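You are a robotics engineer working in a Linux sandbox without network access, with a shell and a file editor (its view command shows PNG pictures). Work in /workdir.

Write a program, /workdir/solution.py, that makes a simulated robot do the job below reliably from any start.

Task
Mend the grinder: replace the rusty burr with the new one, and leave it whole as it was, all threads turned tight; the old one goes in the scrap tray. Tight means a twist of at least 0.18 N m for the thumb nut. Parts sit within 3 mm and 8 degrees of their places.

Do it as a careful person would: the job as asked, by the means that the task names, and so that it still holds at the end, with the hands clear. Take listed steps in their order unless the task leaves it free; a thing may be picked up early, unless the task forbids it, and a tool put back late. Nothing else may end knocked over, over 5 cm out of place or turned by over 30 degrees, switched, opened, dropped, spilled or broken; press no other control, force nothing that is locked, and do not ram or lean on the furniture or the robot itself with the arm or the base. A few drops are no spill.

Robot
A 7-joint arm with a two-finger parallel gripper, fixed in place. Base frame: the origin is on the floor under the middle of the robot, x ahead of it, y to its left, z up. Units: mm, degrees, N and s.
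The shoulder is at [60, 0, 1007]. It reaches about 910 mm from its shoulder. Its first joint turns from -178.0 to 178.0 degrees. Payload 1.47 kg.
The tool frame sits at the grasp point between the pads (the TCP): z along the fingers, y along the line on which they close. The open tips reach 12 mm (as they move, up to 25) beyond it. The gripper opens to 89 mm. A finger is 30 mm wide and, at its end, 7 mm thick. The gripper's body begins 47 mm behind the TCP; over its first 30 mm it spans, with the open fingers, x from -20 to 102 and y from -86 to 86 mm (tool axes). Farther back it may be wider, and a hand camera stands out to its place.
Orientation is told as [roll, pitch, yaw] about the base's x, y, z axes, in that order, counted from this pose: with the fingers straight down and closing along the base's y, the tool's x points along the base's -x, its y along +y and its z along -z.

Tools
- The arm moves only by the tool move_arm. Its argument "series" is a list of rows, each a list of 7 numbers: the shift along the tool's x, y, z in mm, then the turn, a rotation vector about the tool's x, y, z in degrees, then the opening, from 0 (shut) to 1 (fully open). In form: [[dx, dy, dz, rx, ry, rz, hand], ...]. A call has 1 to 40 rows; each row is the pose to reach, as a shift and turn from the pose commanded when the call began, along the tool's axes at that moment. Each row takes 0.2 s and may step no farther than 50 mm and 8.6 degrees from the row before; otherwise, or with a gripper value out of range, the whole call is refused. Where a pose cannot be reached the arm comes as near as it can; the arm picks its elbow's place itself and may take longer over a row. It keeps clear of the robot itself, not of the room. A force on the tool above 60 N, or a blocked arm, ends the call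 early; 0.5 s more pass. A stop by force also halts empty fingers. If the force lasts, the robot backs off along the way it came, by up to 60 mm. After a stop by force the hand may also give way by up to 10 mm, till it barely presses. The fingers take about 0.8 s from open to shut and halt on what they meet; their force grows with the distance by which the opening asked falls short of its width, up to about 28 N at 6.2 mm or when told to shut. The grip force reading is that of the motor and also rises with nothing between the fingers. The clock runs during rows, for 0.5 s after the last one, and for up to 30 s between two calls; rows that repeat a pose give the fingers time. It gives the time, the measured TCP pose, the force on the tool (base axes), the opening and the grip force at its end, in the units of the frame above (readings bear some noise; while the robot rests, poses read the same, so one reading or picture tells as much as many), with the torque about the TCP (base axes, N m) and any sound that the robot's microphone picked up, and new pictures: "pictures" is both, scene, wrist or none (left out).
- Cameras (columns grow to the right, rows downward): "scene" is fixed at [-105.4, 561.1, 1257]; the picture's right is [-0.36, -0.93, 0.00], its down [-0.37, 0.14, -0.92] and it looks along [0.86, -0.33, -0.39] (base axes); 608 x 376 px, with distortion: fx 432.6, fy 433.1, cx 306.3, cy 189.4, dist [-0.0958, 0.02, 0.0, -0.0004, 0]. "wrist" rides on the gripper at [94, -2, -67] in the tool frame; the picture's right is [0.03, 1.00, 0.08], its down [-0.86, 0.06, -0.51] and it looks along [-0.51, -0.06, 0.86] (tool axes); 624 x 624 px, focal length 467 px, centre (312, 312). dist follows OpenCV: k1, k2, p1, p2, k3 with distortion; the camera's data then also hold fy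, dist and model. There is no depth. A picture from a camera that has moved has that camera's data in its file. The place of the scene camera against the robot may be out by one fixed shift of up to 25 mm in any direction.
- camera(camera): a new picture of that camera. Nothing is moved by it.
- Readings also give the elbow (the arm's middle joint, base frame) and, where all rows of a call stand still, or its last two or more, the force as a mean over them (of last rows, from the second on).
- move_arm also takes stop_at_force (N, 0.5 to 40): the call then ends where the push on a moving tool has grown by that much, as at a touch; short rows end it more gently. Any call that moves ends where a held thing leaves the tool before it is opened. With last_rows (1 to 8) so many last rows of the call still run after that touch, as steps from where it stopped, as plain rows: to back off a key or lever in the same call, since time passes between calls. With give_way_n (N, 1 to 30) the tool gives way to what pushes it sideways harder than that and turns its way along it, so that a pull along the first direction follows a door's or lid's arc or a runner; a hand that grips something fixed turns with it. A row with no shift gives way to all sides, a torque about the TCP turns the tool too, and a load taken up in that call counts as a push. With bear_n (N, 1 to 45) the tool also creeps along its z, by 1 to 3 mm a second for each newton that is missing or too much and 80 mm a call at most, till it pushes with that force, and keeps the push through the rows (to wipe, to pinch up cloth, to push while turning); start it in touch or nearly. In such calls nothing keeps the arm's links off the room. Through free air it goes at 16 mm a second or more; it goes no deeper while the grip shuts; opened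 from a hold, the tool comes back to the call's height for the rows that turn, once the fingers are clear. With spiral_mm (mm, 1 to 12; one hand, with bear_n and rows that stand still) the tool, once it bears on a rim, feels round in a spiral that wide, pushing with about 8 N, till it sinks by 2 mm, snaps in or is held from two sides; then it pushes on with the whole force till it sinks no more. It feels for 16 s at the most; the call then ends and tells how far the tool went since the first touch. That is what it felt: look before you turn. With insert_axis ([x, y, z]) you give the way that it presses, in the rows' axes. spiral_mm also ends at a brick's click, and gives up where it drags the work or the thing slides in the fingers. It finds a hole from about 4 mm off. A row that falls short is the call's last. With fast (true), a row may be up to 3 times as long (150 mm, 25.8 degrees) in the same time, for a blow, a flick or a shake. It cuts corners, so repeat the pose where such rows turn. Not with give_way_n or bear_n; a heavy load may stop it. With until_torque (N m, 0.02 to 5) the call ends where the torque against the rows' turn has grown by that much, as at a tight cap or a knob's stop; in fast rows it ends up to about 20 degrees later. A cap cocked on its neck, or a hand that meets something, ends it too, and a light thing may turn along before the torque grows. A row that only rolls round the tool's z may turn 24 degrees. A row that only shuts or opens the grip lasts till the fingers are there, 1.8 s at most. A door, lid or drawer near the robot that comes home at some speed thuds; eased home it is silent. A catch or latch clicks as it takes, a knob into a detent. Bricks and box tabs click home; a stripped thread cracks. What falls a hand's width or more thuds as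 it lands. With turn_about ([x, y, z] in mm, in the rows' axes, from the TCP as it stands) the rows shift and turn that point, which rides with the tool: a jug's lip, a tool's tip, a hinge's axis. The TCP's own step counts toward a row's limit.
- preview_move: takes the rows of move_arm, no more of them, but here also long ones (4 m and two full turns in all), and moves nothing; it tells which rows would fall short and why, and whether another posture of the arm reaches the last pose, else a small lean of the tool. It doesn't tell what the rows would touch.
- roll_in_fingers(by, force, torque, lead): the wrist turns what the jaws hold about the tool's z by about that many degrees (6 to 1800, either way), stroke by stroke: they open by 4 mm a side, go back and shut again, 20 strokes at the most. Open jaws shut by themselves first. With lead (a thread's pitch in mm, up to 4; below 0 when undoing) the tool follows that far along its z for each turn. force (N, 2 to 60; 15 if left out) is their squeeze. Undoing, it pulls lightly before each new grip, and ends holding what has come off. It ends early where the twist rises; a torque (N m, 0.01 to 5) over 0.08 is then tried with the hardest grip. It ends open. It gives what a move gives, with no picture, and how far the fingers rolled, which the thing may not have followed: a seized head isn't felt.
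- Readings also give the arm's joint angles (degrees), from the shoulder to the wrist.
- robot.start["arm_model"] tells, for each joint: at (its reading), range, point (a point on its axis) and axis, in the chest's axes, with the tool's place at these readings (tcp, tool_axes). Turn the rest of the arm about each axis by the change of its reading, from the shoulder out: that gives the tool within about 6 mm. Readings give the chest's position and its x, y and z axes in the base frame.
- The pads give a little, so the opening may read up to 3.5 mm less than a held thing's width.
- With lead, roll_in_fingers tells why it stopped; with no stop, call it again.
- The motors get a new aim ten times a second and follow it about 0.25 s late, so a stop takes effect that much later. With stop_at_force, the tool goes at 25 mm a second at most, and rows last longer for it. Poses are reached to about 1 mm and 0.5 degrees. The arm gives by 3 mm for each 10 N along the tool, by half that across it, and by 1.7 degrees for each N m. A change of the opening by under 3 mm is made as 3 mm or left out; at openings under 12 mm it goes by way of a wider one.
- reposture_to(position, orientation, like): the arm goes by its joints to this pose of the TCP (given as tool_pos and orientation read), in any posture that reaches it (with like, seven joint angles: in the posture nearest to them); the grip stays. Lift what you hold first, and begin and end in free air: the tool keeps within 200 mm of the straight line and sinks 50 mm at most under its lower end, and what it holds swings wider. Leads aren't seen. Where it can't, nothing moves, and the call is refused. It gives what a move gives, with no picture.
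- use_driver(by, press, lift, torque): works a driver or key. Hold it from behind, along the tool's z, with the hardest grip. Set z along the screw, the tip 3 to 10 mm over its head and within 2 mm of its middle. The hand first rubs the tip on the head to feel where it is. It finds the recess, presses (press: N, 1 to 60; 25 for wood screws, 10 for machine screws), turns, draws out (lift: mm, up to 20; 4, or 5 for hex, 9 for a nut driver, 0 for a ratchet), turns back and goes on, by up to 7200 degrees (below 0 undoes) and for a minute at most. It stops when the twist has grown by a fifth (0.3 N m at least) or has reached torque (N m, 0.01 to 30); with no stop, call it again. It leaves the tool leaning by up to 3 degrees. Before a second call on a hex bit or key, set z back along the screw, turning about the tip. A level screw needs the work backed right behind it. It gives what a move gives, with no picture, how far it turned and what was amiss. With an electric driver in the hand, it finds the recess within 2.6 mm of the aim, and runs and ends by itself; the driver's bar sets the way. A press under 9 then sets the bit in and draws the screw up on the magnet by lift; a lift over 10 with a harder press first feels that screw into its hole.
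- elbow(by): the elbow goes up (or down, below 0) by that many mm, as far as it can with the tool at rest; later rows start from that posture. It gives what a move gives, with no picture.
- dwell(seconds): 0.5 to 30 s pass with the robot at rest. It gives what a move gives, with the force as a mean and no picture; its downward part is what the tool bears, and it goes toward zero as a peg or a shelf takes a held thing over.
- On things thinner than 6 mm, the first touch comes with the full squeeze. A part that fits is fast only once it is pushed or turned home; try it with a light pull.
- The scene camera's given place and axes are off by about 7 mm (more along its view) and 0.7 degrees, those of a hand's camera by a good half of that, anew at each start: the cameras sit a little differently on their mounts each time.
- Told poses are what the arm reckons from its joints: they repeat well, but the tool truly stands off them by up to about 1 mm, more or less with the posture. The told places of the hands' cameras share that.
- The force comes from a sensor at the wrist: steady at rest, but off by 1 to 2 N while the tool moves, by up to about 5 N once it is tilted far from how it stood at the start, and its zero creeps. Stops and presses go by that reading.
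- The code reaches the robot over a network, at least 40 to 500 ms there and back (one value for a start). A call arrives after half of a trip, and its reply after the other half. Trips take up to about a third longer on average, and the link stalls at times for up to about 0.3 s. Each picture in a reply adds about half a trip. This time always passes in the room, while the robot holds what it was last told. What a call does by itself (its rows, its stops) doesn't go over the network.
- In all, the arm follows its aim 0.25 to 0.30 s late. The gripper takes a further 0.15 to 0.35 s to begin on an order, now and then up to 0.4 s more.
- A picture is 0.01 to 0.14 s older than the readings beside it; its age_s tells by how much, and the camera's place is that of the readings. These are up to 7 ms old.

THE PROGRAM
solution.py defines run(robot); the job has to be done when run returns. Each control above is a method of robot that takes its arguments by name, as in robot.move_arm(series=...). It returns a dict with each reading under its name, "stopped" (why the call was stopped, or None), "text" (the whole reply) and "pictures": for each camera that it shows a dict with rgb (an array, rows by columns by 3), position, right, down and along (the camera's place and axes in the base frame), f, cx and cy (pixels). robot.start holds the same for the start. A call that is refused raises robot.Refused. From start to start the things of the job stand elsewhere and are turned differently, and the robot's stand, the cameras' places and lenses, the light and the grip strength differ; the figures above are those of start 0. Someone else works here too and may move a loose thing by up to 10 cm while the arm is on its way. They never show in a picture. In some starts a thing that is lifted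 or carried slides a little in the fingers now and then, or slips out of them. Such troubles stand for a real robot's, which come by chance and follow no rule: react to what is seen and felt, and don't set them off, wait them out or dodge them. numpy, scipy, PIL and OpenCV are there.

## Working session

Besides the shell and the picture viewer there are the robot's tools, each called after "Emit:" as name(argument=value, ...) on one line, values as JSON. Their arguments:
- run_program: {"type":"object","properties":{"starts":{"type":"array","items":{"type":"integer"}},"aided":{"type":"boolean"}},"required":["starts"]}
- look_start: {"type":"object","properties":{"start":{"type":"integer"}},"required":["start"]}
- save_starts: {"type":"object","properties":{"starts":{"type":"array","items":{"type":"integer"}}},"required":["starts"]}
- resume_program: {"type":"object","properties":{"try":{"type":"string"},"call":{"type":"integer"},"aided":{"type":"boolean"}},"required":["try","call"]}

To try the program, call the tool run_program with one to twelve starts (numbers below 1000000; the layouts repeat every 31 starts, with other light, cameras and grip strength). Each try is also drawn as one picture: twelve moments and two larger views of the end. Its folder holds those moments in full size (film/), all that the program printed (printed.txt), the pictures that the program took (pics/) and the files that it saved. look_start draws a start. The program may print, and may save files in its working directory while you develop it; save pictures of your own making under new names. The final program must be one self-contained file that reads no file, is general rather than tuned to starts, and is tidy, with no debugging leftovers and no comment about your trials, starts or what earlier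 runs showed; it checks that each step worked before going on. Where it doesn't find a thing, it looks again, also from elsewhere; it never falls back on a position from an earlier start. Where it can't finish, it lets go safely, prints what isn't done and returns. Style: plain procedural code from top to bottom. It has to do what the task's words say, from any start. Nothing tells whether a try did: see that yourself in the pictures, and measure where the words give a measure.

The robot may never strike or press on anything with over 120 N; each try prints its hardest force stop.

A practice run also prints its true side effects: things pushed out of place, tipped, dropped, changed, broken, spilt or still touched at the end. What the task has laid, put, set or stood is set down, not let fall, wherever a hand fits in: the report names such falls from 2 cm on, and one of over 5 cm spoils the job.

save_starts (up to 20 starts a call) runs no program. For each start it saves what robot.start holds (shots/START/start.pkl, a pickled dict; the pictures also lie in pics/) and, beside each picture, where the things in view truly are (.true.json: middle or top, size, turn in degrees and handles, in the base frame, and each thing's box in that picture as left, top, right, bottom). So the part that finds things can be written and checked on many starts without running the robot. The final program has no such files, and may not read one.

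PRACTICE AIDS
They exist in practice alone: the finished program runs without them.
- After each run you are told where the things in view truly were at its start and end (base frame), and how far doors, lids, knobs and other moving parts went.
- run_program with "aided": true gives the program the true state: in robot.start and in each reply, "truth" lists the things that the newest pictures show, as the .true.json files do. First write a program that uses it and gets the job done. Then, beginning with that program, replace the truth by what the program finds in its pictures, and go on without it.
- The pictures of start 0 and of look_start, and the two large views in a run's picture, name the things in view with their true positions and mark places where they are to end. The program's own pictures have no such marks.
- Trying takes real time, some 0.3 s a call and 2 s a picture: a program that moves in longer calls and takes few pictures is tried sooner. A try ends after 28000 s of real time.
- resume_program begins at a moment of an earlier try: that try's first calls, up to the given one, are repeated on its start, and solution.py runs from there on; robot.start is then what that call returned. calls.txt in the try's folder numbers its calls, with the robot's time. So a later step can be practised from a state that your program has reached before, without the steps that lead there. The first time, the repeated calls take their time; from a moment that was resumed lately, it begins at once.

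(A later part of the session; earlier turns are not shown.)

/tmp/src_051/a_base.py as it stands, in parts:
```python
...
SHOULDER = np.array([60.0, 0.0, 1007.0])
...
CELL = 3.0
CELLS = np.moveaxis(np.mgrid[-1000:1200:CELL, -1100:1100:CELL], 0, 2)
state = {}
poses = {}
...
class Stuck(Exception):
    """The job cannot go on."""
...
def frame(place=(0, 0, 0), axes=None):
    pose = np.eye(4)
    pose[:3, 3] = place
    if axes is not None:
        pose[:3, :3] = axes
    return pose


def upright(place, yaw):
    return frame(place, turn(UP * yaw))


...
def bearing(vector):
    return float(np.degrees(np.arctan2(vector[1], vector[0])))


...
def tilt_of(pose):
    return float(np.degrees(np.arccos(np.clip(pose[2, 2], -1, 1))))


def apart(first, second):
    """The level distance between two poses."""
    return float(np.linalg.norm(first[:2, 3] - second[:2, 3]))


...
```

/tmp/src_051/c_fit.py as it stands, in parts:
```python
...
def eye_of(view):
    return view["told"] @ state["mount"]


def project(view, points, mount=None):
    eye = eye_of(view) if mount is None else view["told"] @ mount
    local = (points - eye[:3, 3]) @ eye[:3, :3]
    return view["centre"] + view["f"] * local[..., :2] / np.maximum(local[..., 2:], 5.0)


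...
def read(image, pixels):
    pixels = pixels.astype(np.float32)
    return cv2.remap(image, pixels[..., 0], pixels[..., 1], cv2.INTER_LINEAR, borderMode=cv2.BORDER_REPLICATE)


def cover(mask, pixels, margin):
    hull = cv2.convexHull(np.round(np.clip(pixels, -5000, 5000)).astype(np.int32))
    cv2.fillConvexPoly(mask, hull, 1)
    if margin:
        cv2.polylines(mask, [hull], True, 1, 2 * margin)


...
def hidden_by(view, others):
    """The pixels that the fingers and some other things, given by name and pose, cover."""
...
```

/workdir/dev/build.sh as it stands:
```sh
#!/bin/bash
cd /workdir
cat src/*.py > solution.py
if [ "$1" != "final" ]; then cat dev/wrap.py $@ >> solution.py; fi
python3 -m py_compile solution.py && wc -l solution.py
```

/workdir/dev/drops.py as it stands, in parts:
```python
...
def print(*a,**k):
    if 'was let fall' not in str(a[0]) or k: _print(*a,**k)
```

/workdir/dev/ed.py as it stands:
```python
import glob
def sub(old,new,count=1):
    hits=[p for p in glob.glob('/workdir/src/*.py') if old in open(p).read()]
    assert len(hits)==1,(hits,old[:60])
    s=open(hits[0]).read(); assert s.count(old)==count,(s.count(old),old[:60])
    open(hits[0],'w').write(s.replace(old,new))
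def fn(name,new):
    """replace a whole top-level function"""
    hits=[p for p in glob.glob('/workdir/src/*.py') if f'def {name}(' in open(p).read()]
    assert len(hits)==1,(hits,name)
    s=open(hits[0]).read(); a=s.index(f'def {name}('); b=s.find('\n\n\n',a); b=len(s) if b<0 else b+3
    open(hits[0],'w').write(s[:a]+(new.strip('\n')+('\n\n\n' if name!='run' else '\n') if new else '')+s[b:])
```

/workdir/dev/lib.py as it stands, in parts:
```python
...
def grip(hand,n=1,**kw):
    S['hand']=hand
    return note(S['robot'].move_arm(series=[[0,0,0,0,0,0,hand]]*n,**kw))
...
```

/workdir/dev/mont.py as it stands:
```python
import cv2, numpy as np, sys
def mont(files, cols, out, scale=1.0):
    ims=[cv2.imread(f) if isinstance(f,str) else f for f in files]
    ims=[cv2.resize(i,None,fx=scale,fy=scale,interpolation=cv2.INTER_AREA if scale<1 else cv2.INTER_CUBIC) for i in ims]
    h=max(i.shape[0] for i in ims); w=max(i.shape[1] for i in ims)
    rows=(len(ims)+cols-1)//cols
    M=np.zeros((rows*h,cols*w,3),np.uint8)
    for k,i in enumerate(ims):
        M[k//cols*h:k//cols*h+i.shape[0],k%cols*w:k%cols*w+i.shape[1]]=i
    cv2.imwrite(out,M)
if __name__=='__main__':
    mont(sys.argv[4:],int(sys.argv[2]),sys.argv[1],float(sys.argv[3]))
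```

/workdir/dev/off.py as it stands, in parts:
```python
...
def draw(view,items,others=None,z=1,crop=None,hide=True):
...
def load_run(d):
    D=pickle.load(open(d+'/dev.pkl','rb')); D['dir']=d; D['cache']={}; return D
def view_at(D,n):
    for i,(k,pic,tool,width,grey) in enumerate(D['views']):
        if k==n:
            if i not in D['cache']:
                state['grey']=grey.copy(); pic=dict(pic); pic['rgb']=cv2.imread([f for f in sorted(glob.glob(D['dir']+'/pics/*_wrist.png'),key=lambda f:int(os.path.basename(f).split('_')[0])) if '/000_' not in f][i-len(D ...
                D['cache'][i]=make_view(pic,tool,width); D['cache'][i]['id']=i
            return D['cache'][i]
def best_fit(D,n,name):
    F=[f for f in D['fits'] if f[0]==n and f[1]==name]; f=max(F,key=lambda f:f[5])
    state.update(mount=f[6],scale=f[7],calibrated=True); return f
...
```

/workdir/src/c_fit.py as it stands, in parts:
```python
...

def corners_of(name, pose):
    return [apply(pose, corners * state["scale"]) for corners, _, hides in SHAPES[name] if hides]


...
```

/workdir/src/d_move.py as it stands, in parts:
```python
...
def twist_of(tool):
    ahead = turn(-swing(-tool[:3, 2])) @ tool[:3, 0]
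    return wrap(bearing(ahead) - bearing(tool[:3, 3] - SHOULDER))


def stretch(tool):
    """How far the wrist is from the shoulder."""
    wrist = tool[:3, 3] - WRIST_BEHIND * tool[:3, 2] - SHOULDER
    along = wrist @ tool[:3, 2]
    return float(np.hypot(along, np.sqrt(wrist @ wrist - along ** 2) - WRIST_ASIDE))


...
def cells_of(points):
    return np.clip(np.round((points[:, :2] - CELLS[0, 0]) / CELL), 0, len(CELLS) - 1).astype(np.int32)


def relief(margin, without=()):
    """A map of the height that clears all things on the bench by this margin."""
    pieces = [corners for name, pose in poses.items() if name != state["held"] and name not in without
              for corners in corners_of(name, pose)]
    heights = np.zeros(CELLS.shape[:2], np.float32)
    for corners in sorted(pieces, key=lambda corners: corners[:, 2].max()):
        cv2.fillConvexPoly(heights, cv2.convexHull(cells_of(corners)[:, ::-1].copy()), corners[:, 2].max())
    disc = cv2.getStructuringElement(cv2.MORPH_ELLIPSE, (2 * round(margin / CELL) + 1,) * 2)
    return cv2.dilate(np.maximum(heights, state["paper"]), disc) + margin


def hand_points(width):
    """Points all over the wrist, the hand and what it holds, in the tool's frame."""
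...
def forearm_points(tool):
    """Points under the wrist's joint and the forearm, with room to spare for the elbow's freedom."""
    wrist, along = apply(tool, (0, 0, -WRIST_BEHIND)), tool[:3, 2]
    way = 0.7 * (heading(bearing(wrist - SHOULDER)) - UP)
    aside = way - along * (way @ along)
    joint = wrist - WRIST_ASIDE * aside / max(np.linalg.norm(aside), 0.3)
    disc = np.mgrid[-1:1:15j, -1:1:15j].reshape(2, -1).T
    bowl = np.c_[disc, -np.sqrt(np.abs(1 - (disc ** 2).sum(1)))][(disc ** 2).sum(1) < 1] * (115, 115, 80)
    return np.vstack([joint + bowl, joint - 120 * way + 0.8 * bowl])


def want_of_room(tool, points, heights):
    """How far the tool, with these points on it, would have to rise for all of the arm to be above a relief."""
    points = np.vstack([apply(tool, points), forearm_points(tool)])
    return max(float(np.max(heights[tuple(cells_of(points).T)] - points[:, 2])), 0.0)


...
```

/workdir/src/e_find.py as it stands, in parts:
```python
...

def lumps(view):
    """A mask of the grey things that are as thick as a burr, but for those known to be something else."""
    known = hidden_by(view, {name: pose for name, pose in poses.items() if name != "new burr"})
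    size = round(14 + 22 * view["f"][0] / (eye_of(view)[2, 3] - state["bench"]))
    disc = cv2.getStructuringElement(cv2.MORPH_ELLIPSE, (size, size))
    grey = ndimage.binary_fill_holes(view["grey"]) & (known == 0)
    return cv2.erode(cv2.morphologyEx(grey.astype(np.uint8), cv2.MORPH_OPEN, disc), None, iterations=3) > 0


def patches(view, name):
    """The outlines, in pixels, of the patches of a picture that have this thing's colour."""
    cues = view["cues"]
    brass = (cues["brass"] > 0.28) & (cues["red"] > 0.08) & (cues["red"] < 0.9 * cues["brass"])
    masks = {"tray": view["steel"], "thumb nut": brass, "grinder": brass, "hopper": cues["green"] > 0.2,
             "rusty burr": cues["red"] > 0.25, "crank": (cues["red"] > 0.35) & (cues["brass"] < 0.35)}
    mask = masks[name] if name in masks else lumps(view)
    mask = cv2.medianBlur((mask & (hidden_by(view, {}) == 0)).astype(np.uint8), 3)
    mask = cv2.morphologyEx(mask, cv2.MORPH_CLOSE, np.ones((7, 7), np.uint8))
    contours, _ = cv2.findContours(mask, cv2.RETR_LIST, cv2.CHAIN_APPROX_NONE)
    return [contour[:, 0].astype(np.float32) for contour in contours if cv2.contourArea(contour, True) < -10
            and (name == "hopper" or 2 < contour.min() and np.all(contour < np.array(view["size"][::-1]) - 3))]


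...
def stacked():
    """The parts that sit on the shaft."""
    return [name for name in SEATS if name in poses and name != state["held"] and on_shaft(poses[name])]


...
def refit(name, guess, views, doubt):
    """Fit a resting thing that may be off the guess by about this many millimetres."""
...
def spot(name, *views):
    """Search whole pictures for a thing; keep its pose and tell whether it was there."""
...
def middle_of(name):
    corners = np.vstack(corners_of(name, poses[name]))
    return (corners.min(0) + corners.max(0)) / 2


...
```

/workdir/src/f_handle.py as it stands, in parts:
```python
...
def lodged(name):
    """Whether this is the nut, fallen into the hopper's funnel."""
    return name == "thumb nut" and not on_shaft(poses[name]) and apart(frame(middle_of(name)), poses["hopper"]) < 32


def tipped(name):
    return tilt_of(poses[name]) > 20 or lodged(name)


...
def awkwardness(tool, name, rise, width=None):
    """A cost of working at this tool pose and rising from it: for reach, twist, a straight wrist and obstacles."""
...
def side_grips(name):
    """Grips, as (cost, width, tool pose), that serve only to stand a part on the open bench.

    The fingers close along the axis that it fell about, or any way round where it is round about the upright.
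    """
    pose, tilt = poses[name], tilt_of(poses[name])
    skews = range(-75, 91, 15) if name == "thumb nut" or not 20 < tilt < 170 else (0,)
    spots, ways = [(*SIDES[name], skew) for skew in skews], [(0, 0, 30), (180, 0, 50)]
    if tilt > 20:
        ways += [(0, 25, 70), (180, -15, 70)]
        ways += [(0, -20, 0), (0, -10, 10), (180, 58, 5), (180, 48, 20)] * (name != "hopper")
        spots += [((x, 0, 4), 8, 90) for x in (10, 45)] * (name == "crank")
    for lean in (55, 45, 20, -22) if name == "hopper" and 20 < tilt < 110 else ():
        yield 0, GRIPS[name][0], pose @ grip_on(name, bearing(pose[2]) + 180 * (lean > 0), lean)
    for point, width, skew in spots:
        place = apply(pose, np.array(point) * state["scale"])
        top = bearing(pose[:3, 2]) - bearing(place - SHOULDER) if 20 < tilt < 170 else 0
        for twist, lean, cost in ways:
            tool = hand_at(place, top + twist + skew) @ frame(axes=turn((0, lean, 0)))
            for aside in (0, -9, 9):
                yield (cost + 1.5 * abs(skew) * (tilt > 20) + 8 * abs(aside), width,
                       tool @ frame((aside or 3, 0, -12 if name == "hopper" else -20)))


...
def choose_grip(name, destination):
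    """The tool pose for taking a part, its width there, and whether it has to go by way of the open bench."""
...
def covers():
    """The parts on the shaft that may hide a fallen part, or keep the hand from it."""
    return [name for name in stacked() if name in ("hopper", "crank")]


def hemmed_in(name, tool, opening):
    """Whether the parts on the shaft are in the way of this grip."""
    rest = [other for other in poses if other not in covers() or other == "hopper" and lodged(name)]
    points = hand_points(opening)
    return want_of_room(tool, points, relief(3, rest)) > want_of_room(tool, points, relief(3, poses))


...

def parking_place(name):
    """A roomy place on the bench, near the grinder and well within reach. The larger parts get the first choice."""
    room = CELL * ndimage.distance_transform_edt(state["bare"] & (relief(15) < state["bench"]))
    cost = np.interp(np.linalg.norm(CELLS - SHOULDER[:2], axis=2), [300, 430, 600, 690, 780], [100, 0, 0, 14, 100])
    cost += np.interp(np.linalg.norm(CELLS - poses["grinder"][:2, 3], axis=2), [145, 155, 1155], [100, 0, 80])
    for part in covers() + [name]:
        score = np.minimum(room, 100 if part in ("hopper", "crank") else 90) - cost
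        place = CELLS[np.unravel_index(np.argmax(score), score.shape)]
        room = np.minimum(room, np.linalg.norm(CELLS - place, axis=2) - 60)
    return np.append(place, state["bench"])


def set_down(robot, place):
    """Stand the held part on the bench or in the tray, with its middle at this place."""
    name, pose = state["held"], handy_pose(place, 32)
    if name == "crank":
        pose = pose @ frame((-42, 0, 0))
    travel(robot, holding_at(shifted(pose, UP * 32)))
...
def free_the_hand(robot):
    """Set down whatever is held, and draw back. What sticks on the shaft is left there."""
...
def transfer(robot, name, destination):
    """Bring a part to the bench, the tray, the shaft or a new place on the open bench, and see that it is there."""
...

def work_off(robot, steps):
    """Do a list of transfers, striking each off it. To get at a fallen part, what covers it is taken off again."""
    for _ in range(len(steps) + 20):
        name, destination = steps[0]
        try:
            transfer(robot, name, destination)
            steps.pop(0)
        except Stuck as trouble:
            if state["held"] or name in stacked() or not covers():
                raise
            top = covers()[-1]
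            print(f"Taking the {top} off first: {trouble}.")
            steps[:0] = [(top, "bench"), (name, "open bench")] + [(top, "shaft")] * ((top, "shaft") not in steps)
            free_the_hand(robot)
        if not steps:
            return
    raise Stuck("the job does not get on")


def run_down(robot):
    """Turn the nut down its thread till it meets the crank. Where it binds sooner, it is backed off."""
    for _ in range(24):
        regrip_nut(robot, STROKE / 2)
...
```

View /tmp/m.png

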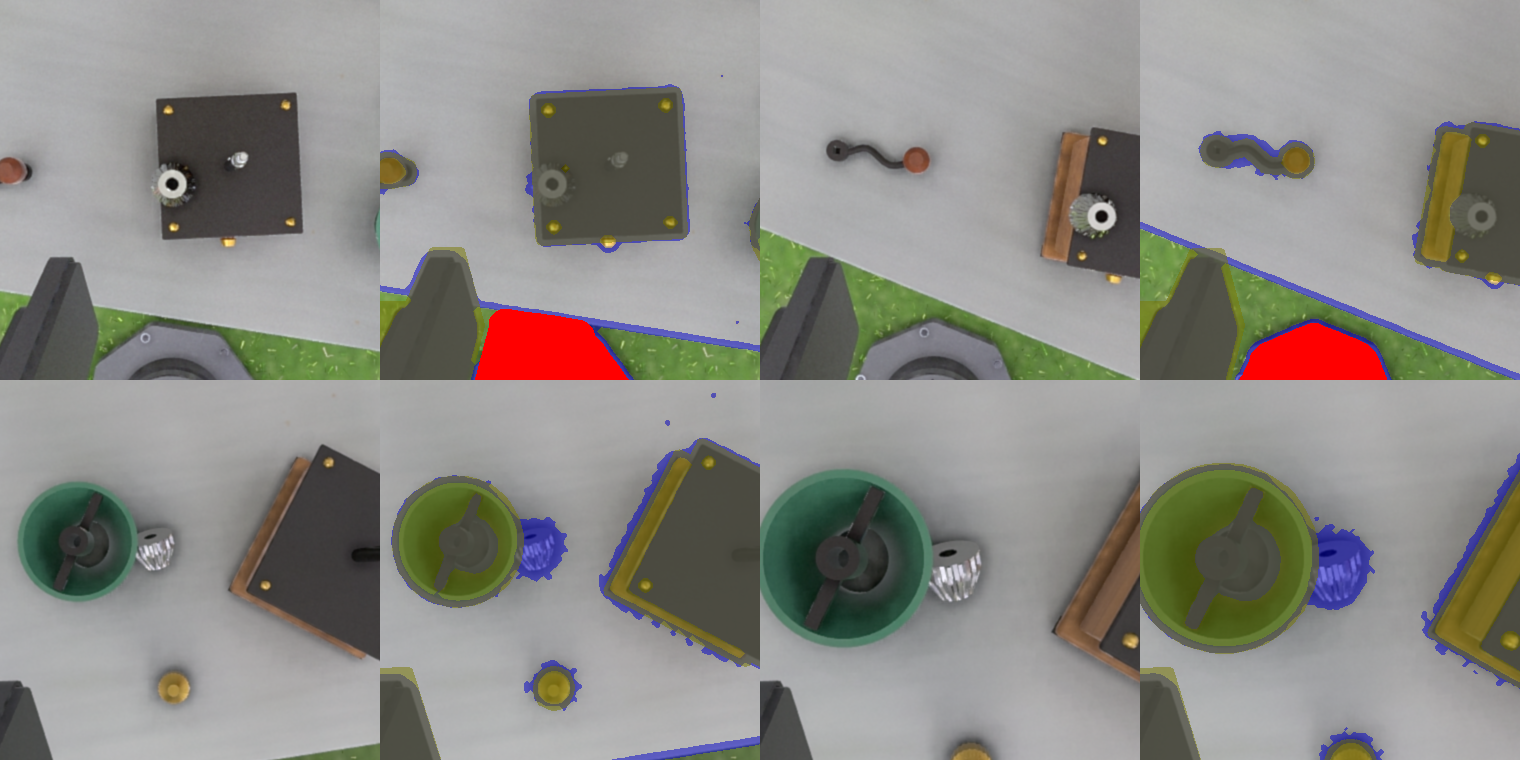

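```bash
cd /workdir && python3 - <<'E'
exec(open('dev/ed.py').read())
fn('lumps','''
def lumps(view):
    """A mask of what may be the new burr: thick grey things that are not known yet, or light ones on the plate."""
    known = hidden_by(view, {name: pose for name, pose in poses.items() if name != "new burr"})
    size = 16 * view["f"][0] / (eye_of(view)[2, 3] - state["bench"])
    grey = np.uint8(ndimage.binary_fill_holes(view["grey"]) & (known == 0))
    plate, light = np.zeros_like(known), view["colour"].min(2)
    cover(plate, project(view, corners_of("grinder", poses["grinder"])[1]), 0)
    shiny = np.uint8(plate & (np.abs(light - np.median(np.append(light[plate > 0], 0))) > 0.12))
    shiny = cv2.morphologyEx(cv2.morphologyEx(shiny, cv2.MORPH_CLOSE, disc(size / 3)), cv2.MORPH_OPEN, disc(size * 1.2))
    return cv2.erode(cv2.morphologyEx(grey, cv2.MORPH_OPEN, disc(size + 14)), disc(7)) | cv2.dilate(shiny, disc(size / 3))
''')
sub('''def corners_of(name, pose):''','''def disc(width):
    return cv2.getStructuringElement(cv2.MORPH_ELLIPSE, (2 * int(width / 2) + 1,) * 2)


def corners_of(name, pose):''')
sub('''    disc = cv2.getStructuringElement(cv2.MORPH_ELLIPSE, (2 * round(margin / CELL) + 1,) * 2)
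    return cv2.dilate(np.maximum(heights, state["paper"]), disc) + margin''','''    return cv2.dilate(np.maximum(heights, state["paper"]), disc(2 * margin / CELL + 1)) + margin''')
sub('''    disc = np.mgrid[-1:1:15j, -1:1:15j].reshape(2, -1).T
    bowl = np.c_[disc, -np.sqrt(np.abs(1 - (disc ** 2).sum(1)))][(disc ** 2).sum(1) < 1] * (115, 115, 80)''','''    grid = np.mgrid[-1:1:15j, -1:1:15j].reshape(2, -1).T
    bowl = np.c_[grid, -np.sqrt(np.abs(1 - (grid ** 2).sum(1)))][(grid ** 2).sum(1) < 1] * (115, 115, 80)''')
E
cat > /tmp/t.py <<'E'
exec(open('/workdir/dev/off.py').read())
ims=[]
for s,ns in ((81,(287,289,291,293,295,297)),(82,(225,227,231,235))):
    D=load_run('/workdir/runs/052_start%d'%s)
    for n in ns:
        _,_,blob=D['snaps'][4]; st,ps=pickle.loads(blob); state.update(st); poses.clear(); poses.update(ps)
        v=view_at(D,n); ok=spot('new burr',v); print(s,n,ok,poses['new burr'][:3,3],tilt_of(poses['new burr']),refit('new burr',poses['new burr'],[v],3)[1])
        im=draw(v,{'new burr':poses['new burr']} if ok else {},hide=False); cs,_=cv2.findContours(lumps(v),cv2.RETR_LIST,cv2.CHAIN_APPROX_NONE); cv2.drawContours(im,cs,-1,(0,0,255)); ims.append(cv2.resize(im,(312,312),interpolation=cv2.INTER_AREA))
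mont(ims,5,'/tmp/m.png')
D=load_run('/workdir/runs/052_start79'); _,_,blob=D['snaps'][4]; st,ps=pickle.loads(blob); state.update(st); poses.clear(); poses.update(ps)
poses['new burr']=best_fit(D,214,'new burr')[4]
for c,w,t in side_grips('new burr'): print(c,round(awkwardness(t,'new burr',0,w)),round(twist_of(t)),round(180-tilt_of(t)),round(want_of_room(t,hand_points(w+10),relief(0,['new burr']))),round(stretch(t)))
E
python3 /tmp/t.py; sed -n '225p' runs/052_start79/moves.txt | dev/c 200
```

```text
81 287 True [429.58 419.56 821.95] 0.0 0.7766990291262136
81 289 True [430.09 419.72 821.95] 8.537736462515939e-07 0.7428571428571429
81 291 True [429.65 420.26 821.95] 0.0 0.6320754716981132
81 293 True [428.89 419.55 821.95] 0.0 0.719626168224299
81 295 True [429.38 418.72 821.95] 0.0 0.7142857142857143
81 297 False [321.89 427.71 746.26] 0.0 0.0
82 225 True [543.56 327.69 759.11] 116.76129156815378 0.5689655172413793
82 227 False [419.86 470.97 739.21] 0.0 0.0
82 231 True [554.3  340.25 758.42] 114.45957485646385 0.7037037037037037
82 235 True [552.5  342.55 758.18] 113.6681659067863 0.7530864197530864
30.0 400 8 0 41 444
102.0 400 8 0 41 432
102.0 400 8 0 41 450
50.0 644 -172 0 41 438
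122.0 648 -172 0 41 450
122.0 642 -172 0 41 432
70.0 441 8 25 39 342
142.0 441 8 25 40 332
142.0 441 8 25 36 347
70.0 664 -172 15 41 373
142.0 668 -172 15 40 384
142.0 662 -172 15 40 367
0.0 400 8 20 45 539
72.0 400 8 20 44 528
72.0 400 8 20 43 544
10.0 400 8 10 43 491
82.0 400 8 10 42 479
82.0 400 8 10 44 497
5.0 940 -172 58 49 701
77.0 977 -172 58 51 708
77.0 921 -172 58 36 697
20.0 738 -172 48 47 661
92.0 782 -172 48 42 669
92.0 716 -172 48 43 657
225   510 25 {'sf': 4} [419.3,384.5,821.3] [0.2,-20.3,-124.4] F [-0.1,-1.3,0.7] T [0.15,0.02,-0.05] w 48.5 J [46,36,3,89,-4,75,-5] stopped in row 11: the force on the tool changed by as much as was as
```

View /tmp/m.png

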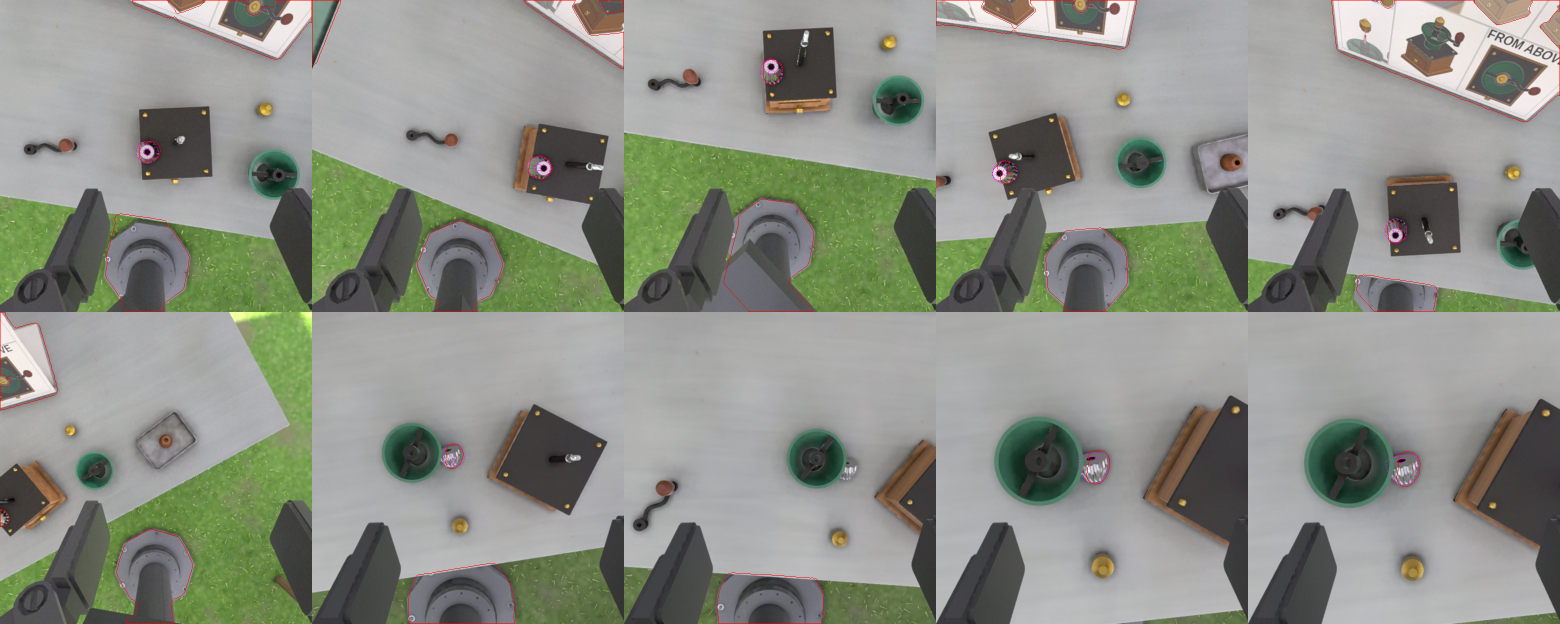

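```bash
cd /workdir && python3 - <<'E'
exec(open('dev/ed.py').read())
sub('''        spots += [((x, 0, 4), 8, 90) for x in (10, 45)] * (name == "crank")
''','''        spots += [((x, 0, 4), 8, 90) for x in (10, 45)] * (name == "crank") + [((0, 0, 11), 31, 90)] * ("burr" in name)
''')
fn('hemmed_in','''
def neighbours(name):
    """The larger parts on the bench that lie so near a fallen part that they may hide it or be in the way."""
    return [other for other in ("hopper", "crank") if other not in covers() + [name, state["held"]]
            and apart(frame(middle_of(other)), frame(middle_of(name))) < 105 and not tipped(other)]


def hemmed_in(name, tool, opening):
    """Whether parts that could be moved are in the way of this grip."""
    movable = covers() + neighbours(name)
    rest = [other for other in poses if other not in movable or other == "hopper" and lodged(name)]
    points = hand_points(opening)
    return want_of_room(tool, points, relief(3, rest)) > want_of_room(tool, points, relief(3, poses))
''')
fn('work_off','''
def work_off(robot, steps):
    """Do a list of transfers, striking each off it. To get at a fallen part, what is in the way is moved first."""
    for _ in range(len(steps) + 20):
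        name, destination = steps[0]
        try:
            transfer(robot, name, destination)
            steps.pop(0)
        except Stuck as trouble:
            in_the_way = covers() + neighbours(name)
            if state["held"] or name in stacked() or not in_the_way:
                raise
            other = in_the_way[-1]
            print(f"Moving the {other} first: {trouble}.")
            if other in covers():
                steps[:0] = [(name, "open bench")] + [(other, "shaft")] * ((other, "shaft") not in steps)
            steps.insert(0, (other, "open bench"))
            free_the_hand(robot)
        if not steps:
            return
    raise Stuck("the job does not get on")
''')
fn('parking_place','''
def parking_place(name):
    """A roomy place on the bench, near the grinder and well within reach.

    The larger parts get the first choice, and the hopper is kept from under the ways of the burrs.
    """
    room = CELL * ndimage.distance_transform_edt(state["bare"] & (relief(15) < state["bench"]))
    cost = np.interp(np.linalg.norm(CELLS - SHOULDER[:2], axis=2), [300, 430, 600, 690, 780], [100, 0, 0, 14, 100])
    cost += np.interp(np.linalg.norm(CELLS - poses["grinder"][:2, 3], axis=2), [145, 155, 1155], [100, 0, 80])
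    stops = cells_of(np.array([poses[thing][:3, 3] for thing in ("new burr", "grinder", "tray")]))
    ways = cv2.polylines(np.zeros(cost.shape, np.uint8), [stops[:, ::-1].copy()], False, 25, round(130 / CELL))
    for part in covers() + [name]:
        score = np.minimum(room, 100 if part in ("hopper", "crank") else 90) - cost - ways * (part == "hopper")
        place = CELLS[np.unravel_index(np.argmax(score), score.shape)]
        room = np.minimum(room, np.linalg.norm(CELLS - place, axis=2) - 60)
    return np.append(place, state["bench"])
''')
E
cat > /tmp/t.py <<'E'
exec(open('/workdir/dev/off.py').read())
ims=[]
for d in sorted(glob.glob('/workdir/runs/05[12]_*')):
    D=load_run(d)
    n,_,blob=D['snaps'][0]; st,ps=pickle.loads(blob); state.update(st); poses.clear(); poses.update(ps)
    out=[]
    for name in ('thumb nut','crank','hopper'):
        state['held']=name; p=parking_place(name); room=CELL * ndimage.distance_transform_edt(state["bare"] & (relief(15) < state["bench"])); state['held']=None; poses[name]=upright(p,bearing(poses[name][:3,0]))@frame((-42*(name=='crank'),0,0))
        out.append('room %3.0f d %3.0f r %3.0f'%(room[tuple(cells_of(p[None])[0])],apart(frame(p),poses['grinder']),apart(frame(p),frame(SHOULDER))))
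    t,w,m=choose_grip('new burr','shaft'); print(d[-2:],' | '.join(out),m,hemmed_in('new burr',t,w+10))
    im=np.zeros((*CELLS.shape[:2],3),np.uint8); im[state['bare']]=(110,110,110); im[state['paper']>0]=(230,230,230)
    for name,c in (('grinder',(30,90,160)),('hopper',(0,160,0)),('crank',(0,0,200)),('thumb nut',(0,220,255)),('new burr',(255,120,0)),('tray',(200,0,200))):
        for co in corners_of(name,poses[name]): cv2.fillConvexPoly(im,cv2.convexHull(cells_of(co)[:,::-1].copy()),c)
    a=cells_of(np.array([[-50.,-250],[1050,950]])); cv2.circle(im,tuple(int(x) for x in cells_of(SHOULDER[None])[0][::-1]),5,(255,255,0),-1)
    im=im[a[0,0]:a[1,0],a[0,1]:a[1,1]][::-1,::-1].copy(); im=cv2.resize(im,(240,220),interpolation=cv2.INTER_AREA); cv2.putText(im,d[-2:],(3,14),0,0.5,(0,255,255)); ims.append(im)
mont(ims,5,'/tmp/m.png')
E
python3 /tmp/t.py
```

```text
67 room  92 d 241 r 463 | room 100 d 195 r 600 | room 102 d 204 r 599 False False
68 room  74 d 168 r 515 | room 101 d 348 r 570 | room  99 d 186 r 616 False False
69 room  90 d 328 r 571 | room 101 d 188 r 600 | room 102 d 192 r 587 False False
70 room  75 d 158 r 693 | room 106 d 334 r 578 | room 100 d 186 r 612 False False
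71 room  72 d 158 r 521 | room 100 d 362 r 602 | room 100 d 201 r 604 False False
72 room  66 d 180 r 512 | room 100 d 209 r 669 | room 101 d 336 r 598 False False
73 room  83 d 191 r 497 | room 101 d 323 r 577 | room 100 d 203 r 630 False False
74 room  90 d 180 r 647 | room 101 d 322 r 598 | room  91 d 178 r 541 False False
75 room  97 d 207 r 686 | room 101 d 198 r 563 | room 101 d 182 r 547 False False
76 room  89 d 329 r 614 | room 100 d 207 r 662 | room  88 d 175 r 578 False False
77 room  91 d 331 r 600 | room 100 d 192 r 606 | room 100 d 179 r 589 False False
78 room  83 d 184 r 515 | room 100 d 186 r 659 | room 101 d 182 r 554 False False
77 room  91 d 331 r 600 | room 100 d 193 r 609 | room 100 d 179 r 589 False False
79 room  77 d 183 r 449 | room 102 d 338 r 610 | room 101 d 178 r 596 False False
80 room  89 d 199 r 656 | room  92 d 179 r 467 | room 100 d 211 r 613 False False
81 room  91 d 195 r 680 | room  98 d 187 r 562 | room 100 d 242 r 606 False False
82 room  90 d 421 r 545 | room  90 d 231 r 501 | room 100 d 179 r 650 False False
83 room  91 d 362 r 657 | room  87 d 192 r 588 | room  84 d 172 r 571 False False
84 room  90 d 317 r 489 | room 100 d 186 r 604 | room 102 d 194 r 599 False False
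85 room  83 d 177 r 510 | room  87 d 186 r 567 | room 100 d 205 r 653 False False
```

View /tmp/m.png

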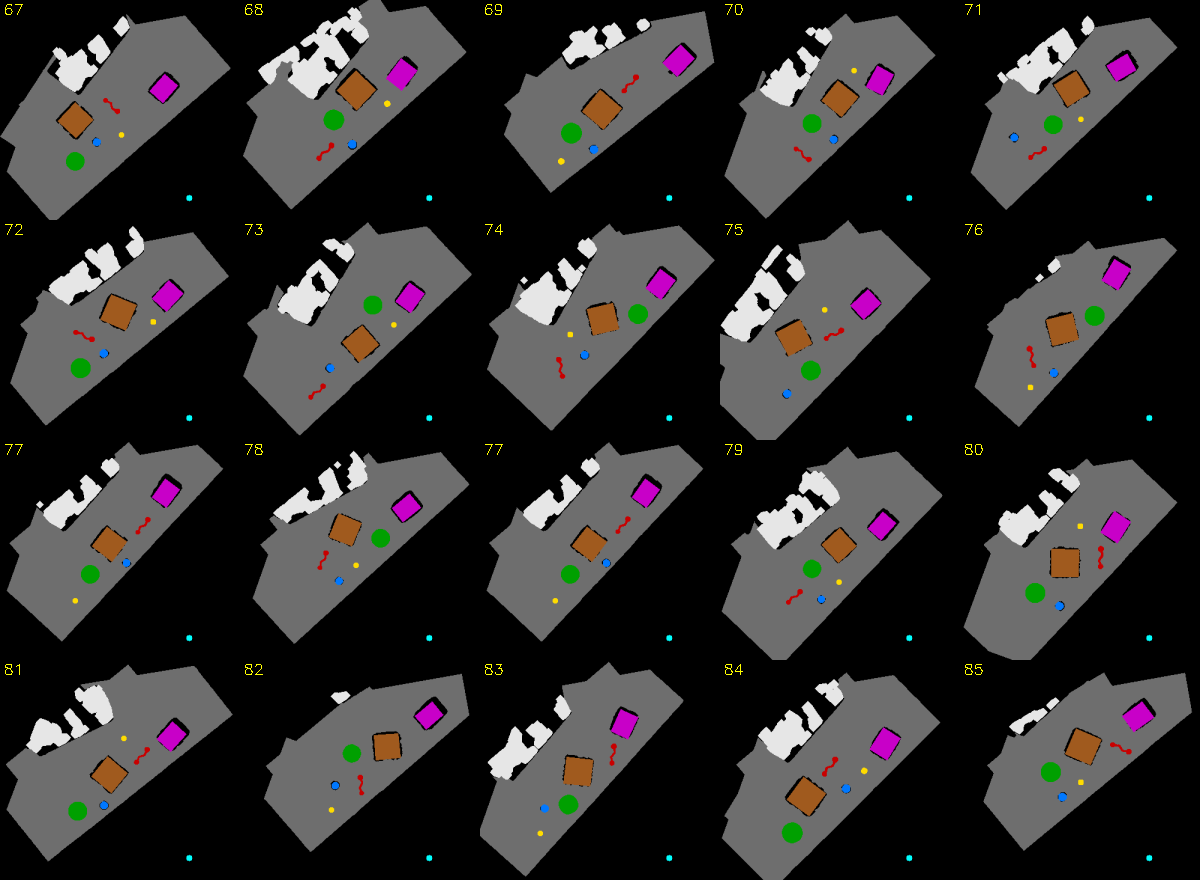

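```bash
cd /workdir && python3 - <<'E'
exec(open('dev/ed.py').read())
sub('''            if other in covers():
                steps[:0] = [(name, "open bench")] + [(other, "shaft")] * ((other, "shaft") not in steps)
            steps.insert(0, (other, "open bench"))
''','''            if other in covers():
                back = [(other, "shaft")] * ((other, "shaft") not in steps)
                steps[:0] = [(other, "bench"), (name, "open bench")] + back
            else:
                steps.insert(0, (other, "open bench"))
''')
E
dev/build.sh dev/drops.py; rm -rf /tmp/src_053; cp -r src /tmp/src_053; grep -B8 "missed the crank" runs/052_start77/printed.txt; grep -n "grasp\|track crank\|spot crank\|transfer" runs/052_start77/log.txt | sed -n 1,14p | cut -c1-160;  grep -n "track crank\|spot crank\|transfer crank" runs/051_start74/log.txt | cut -c1-160
```

```text
1610 solution.py
Trying again: the fingers missed the crank.
5: 17    37  > transfer thumb nut bench
42:122   216  > transfer crank bench
44:126   226    track crank True q0.72 (526.9 401.1 877.3 y-38.0 t7.1) TRUE [561.0, 374.0] z866.0 y-38.0 t7
47:136   240    grasp crank w 16.9 q0.85 hold [-0.1 -0.1 25. ] [ 0.3 -7.7 -0. ] TRUE [561.0, 375.0] z876.0 y-38.0 t1
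53:146   264    track crank True q0.84 (589.5 257.4 740.8 y-37.8 t0.0) TRUE [623.0, 232.0] z740.0 y-38.0 t0
54:146   264  > transfer hopper bench
59:158   285    grasp hopper w 20.0 q0.81 hold [-0.6 -0.4 74.7] [0.2 0.  0. ] TRUE [527.0, 401.0] z815.0 y-38.0 t0
66:168   312  > transfer rusty burr tray
72:180   340    grasp rusty burr w 34.3 q0.80 hold [-13.5  -0.2  27.7] [ -0.  -44.7  -0. ] TRUE [528.0, 400.0] z815.0 y-38.0 t0
80:193   375  > transfer new burr shaft
85:209   405    grasp new burr w 34.3 q0.87 hold [-13.6  -0.1  26.2] [  0.1 -45.1  -0. ] TRUE [433.0, 315.0] z740.0 y-179.0 t0
93:222   437  > transfer hopper shaft
97:233   458    grasp hopper w 20.3 q0.83 hold [-1.   0.  75.8] [-0.2  0.1 -0. ] TRUE [384.0, 505.0] z740.0 y-35.0 t0
105:246   491  > transfer crank shaft
39:108   184  > transfer crank bench
41:112   191    track crank True q0.77 (551.1 333.3 893.3 y12.9 t6.4) TRUE [597.0, 343.0] z882.0 y13.0 t7
50:132   229    track crank True q0.81 (265.9 539.6 747.0 y5.4 t0.0) TRUE [311.0, 544.0] z747.0 y5.0 t0
103:233   451  > transfer crank shaft
104:235   455    track crank True q0.81 (266.0 539.5 747.0 y5.4 t0.0) TRUE [311.0, 544.0] z747.0 y5.0 t0
109:249   477      spot crank True (329.3 571.1 747.0 y12.0 t0.0) TRUE [372.0, 580.0] z747.0 y12.0 t0
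110:251   481      spot crank True (328.6 570.8 747.0 y12.0 t0.0) TRUE [372.0, 580.0] z747.0 y12.0 t0
111:253   484    track crank True q0.81 (328.4 570.9 747.0 y12.0 t0.0) TRUE [372.0, 580.0] z747.0 y12.0 t0
121:273   522    track crank True q0.78 (551.1 333.2 892.9 y13.1 t5.5) TRUE [596.0, 344.0] z883.0 y13.0 t6
162:404   722    track crank True q0.41 (550.9 332.9 891.6 y10.0 t6.1) TRUE [595.0, 341.0] z892.0 y10.0 t0
```

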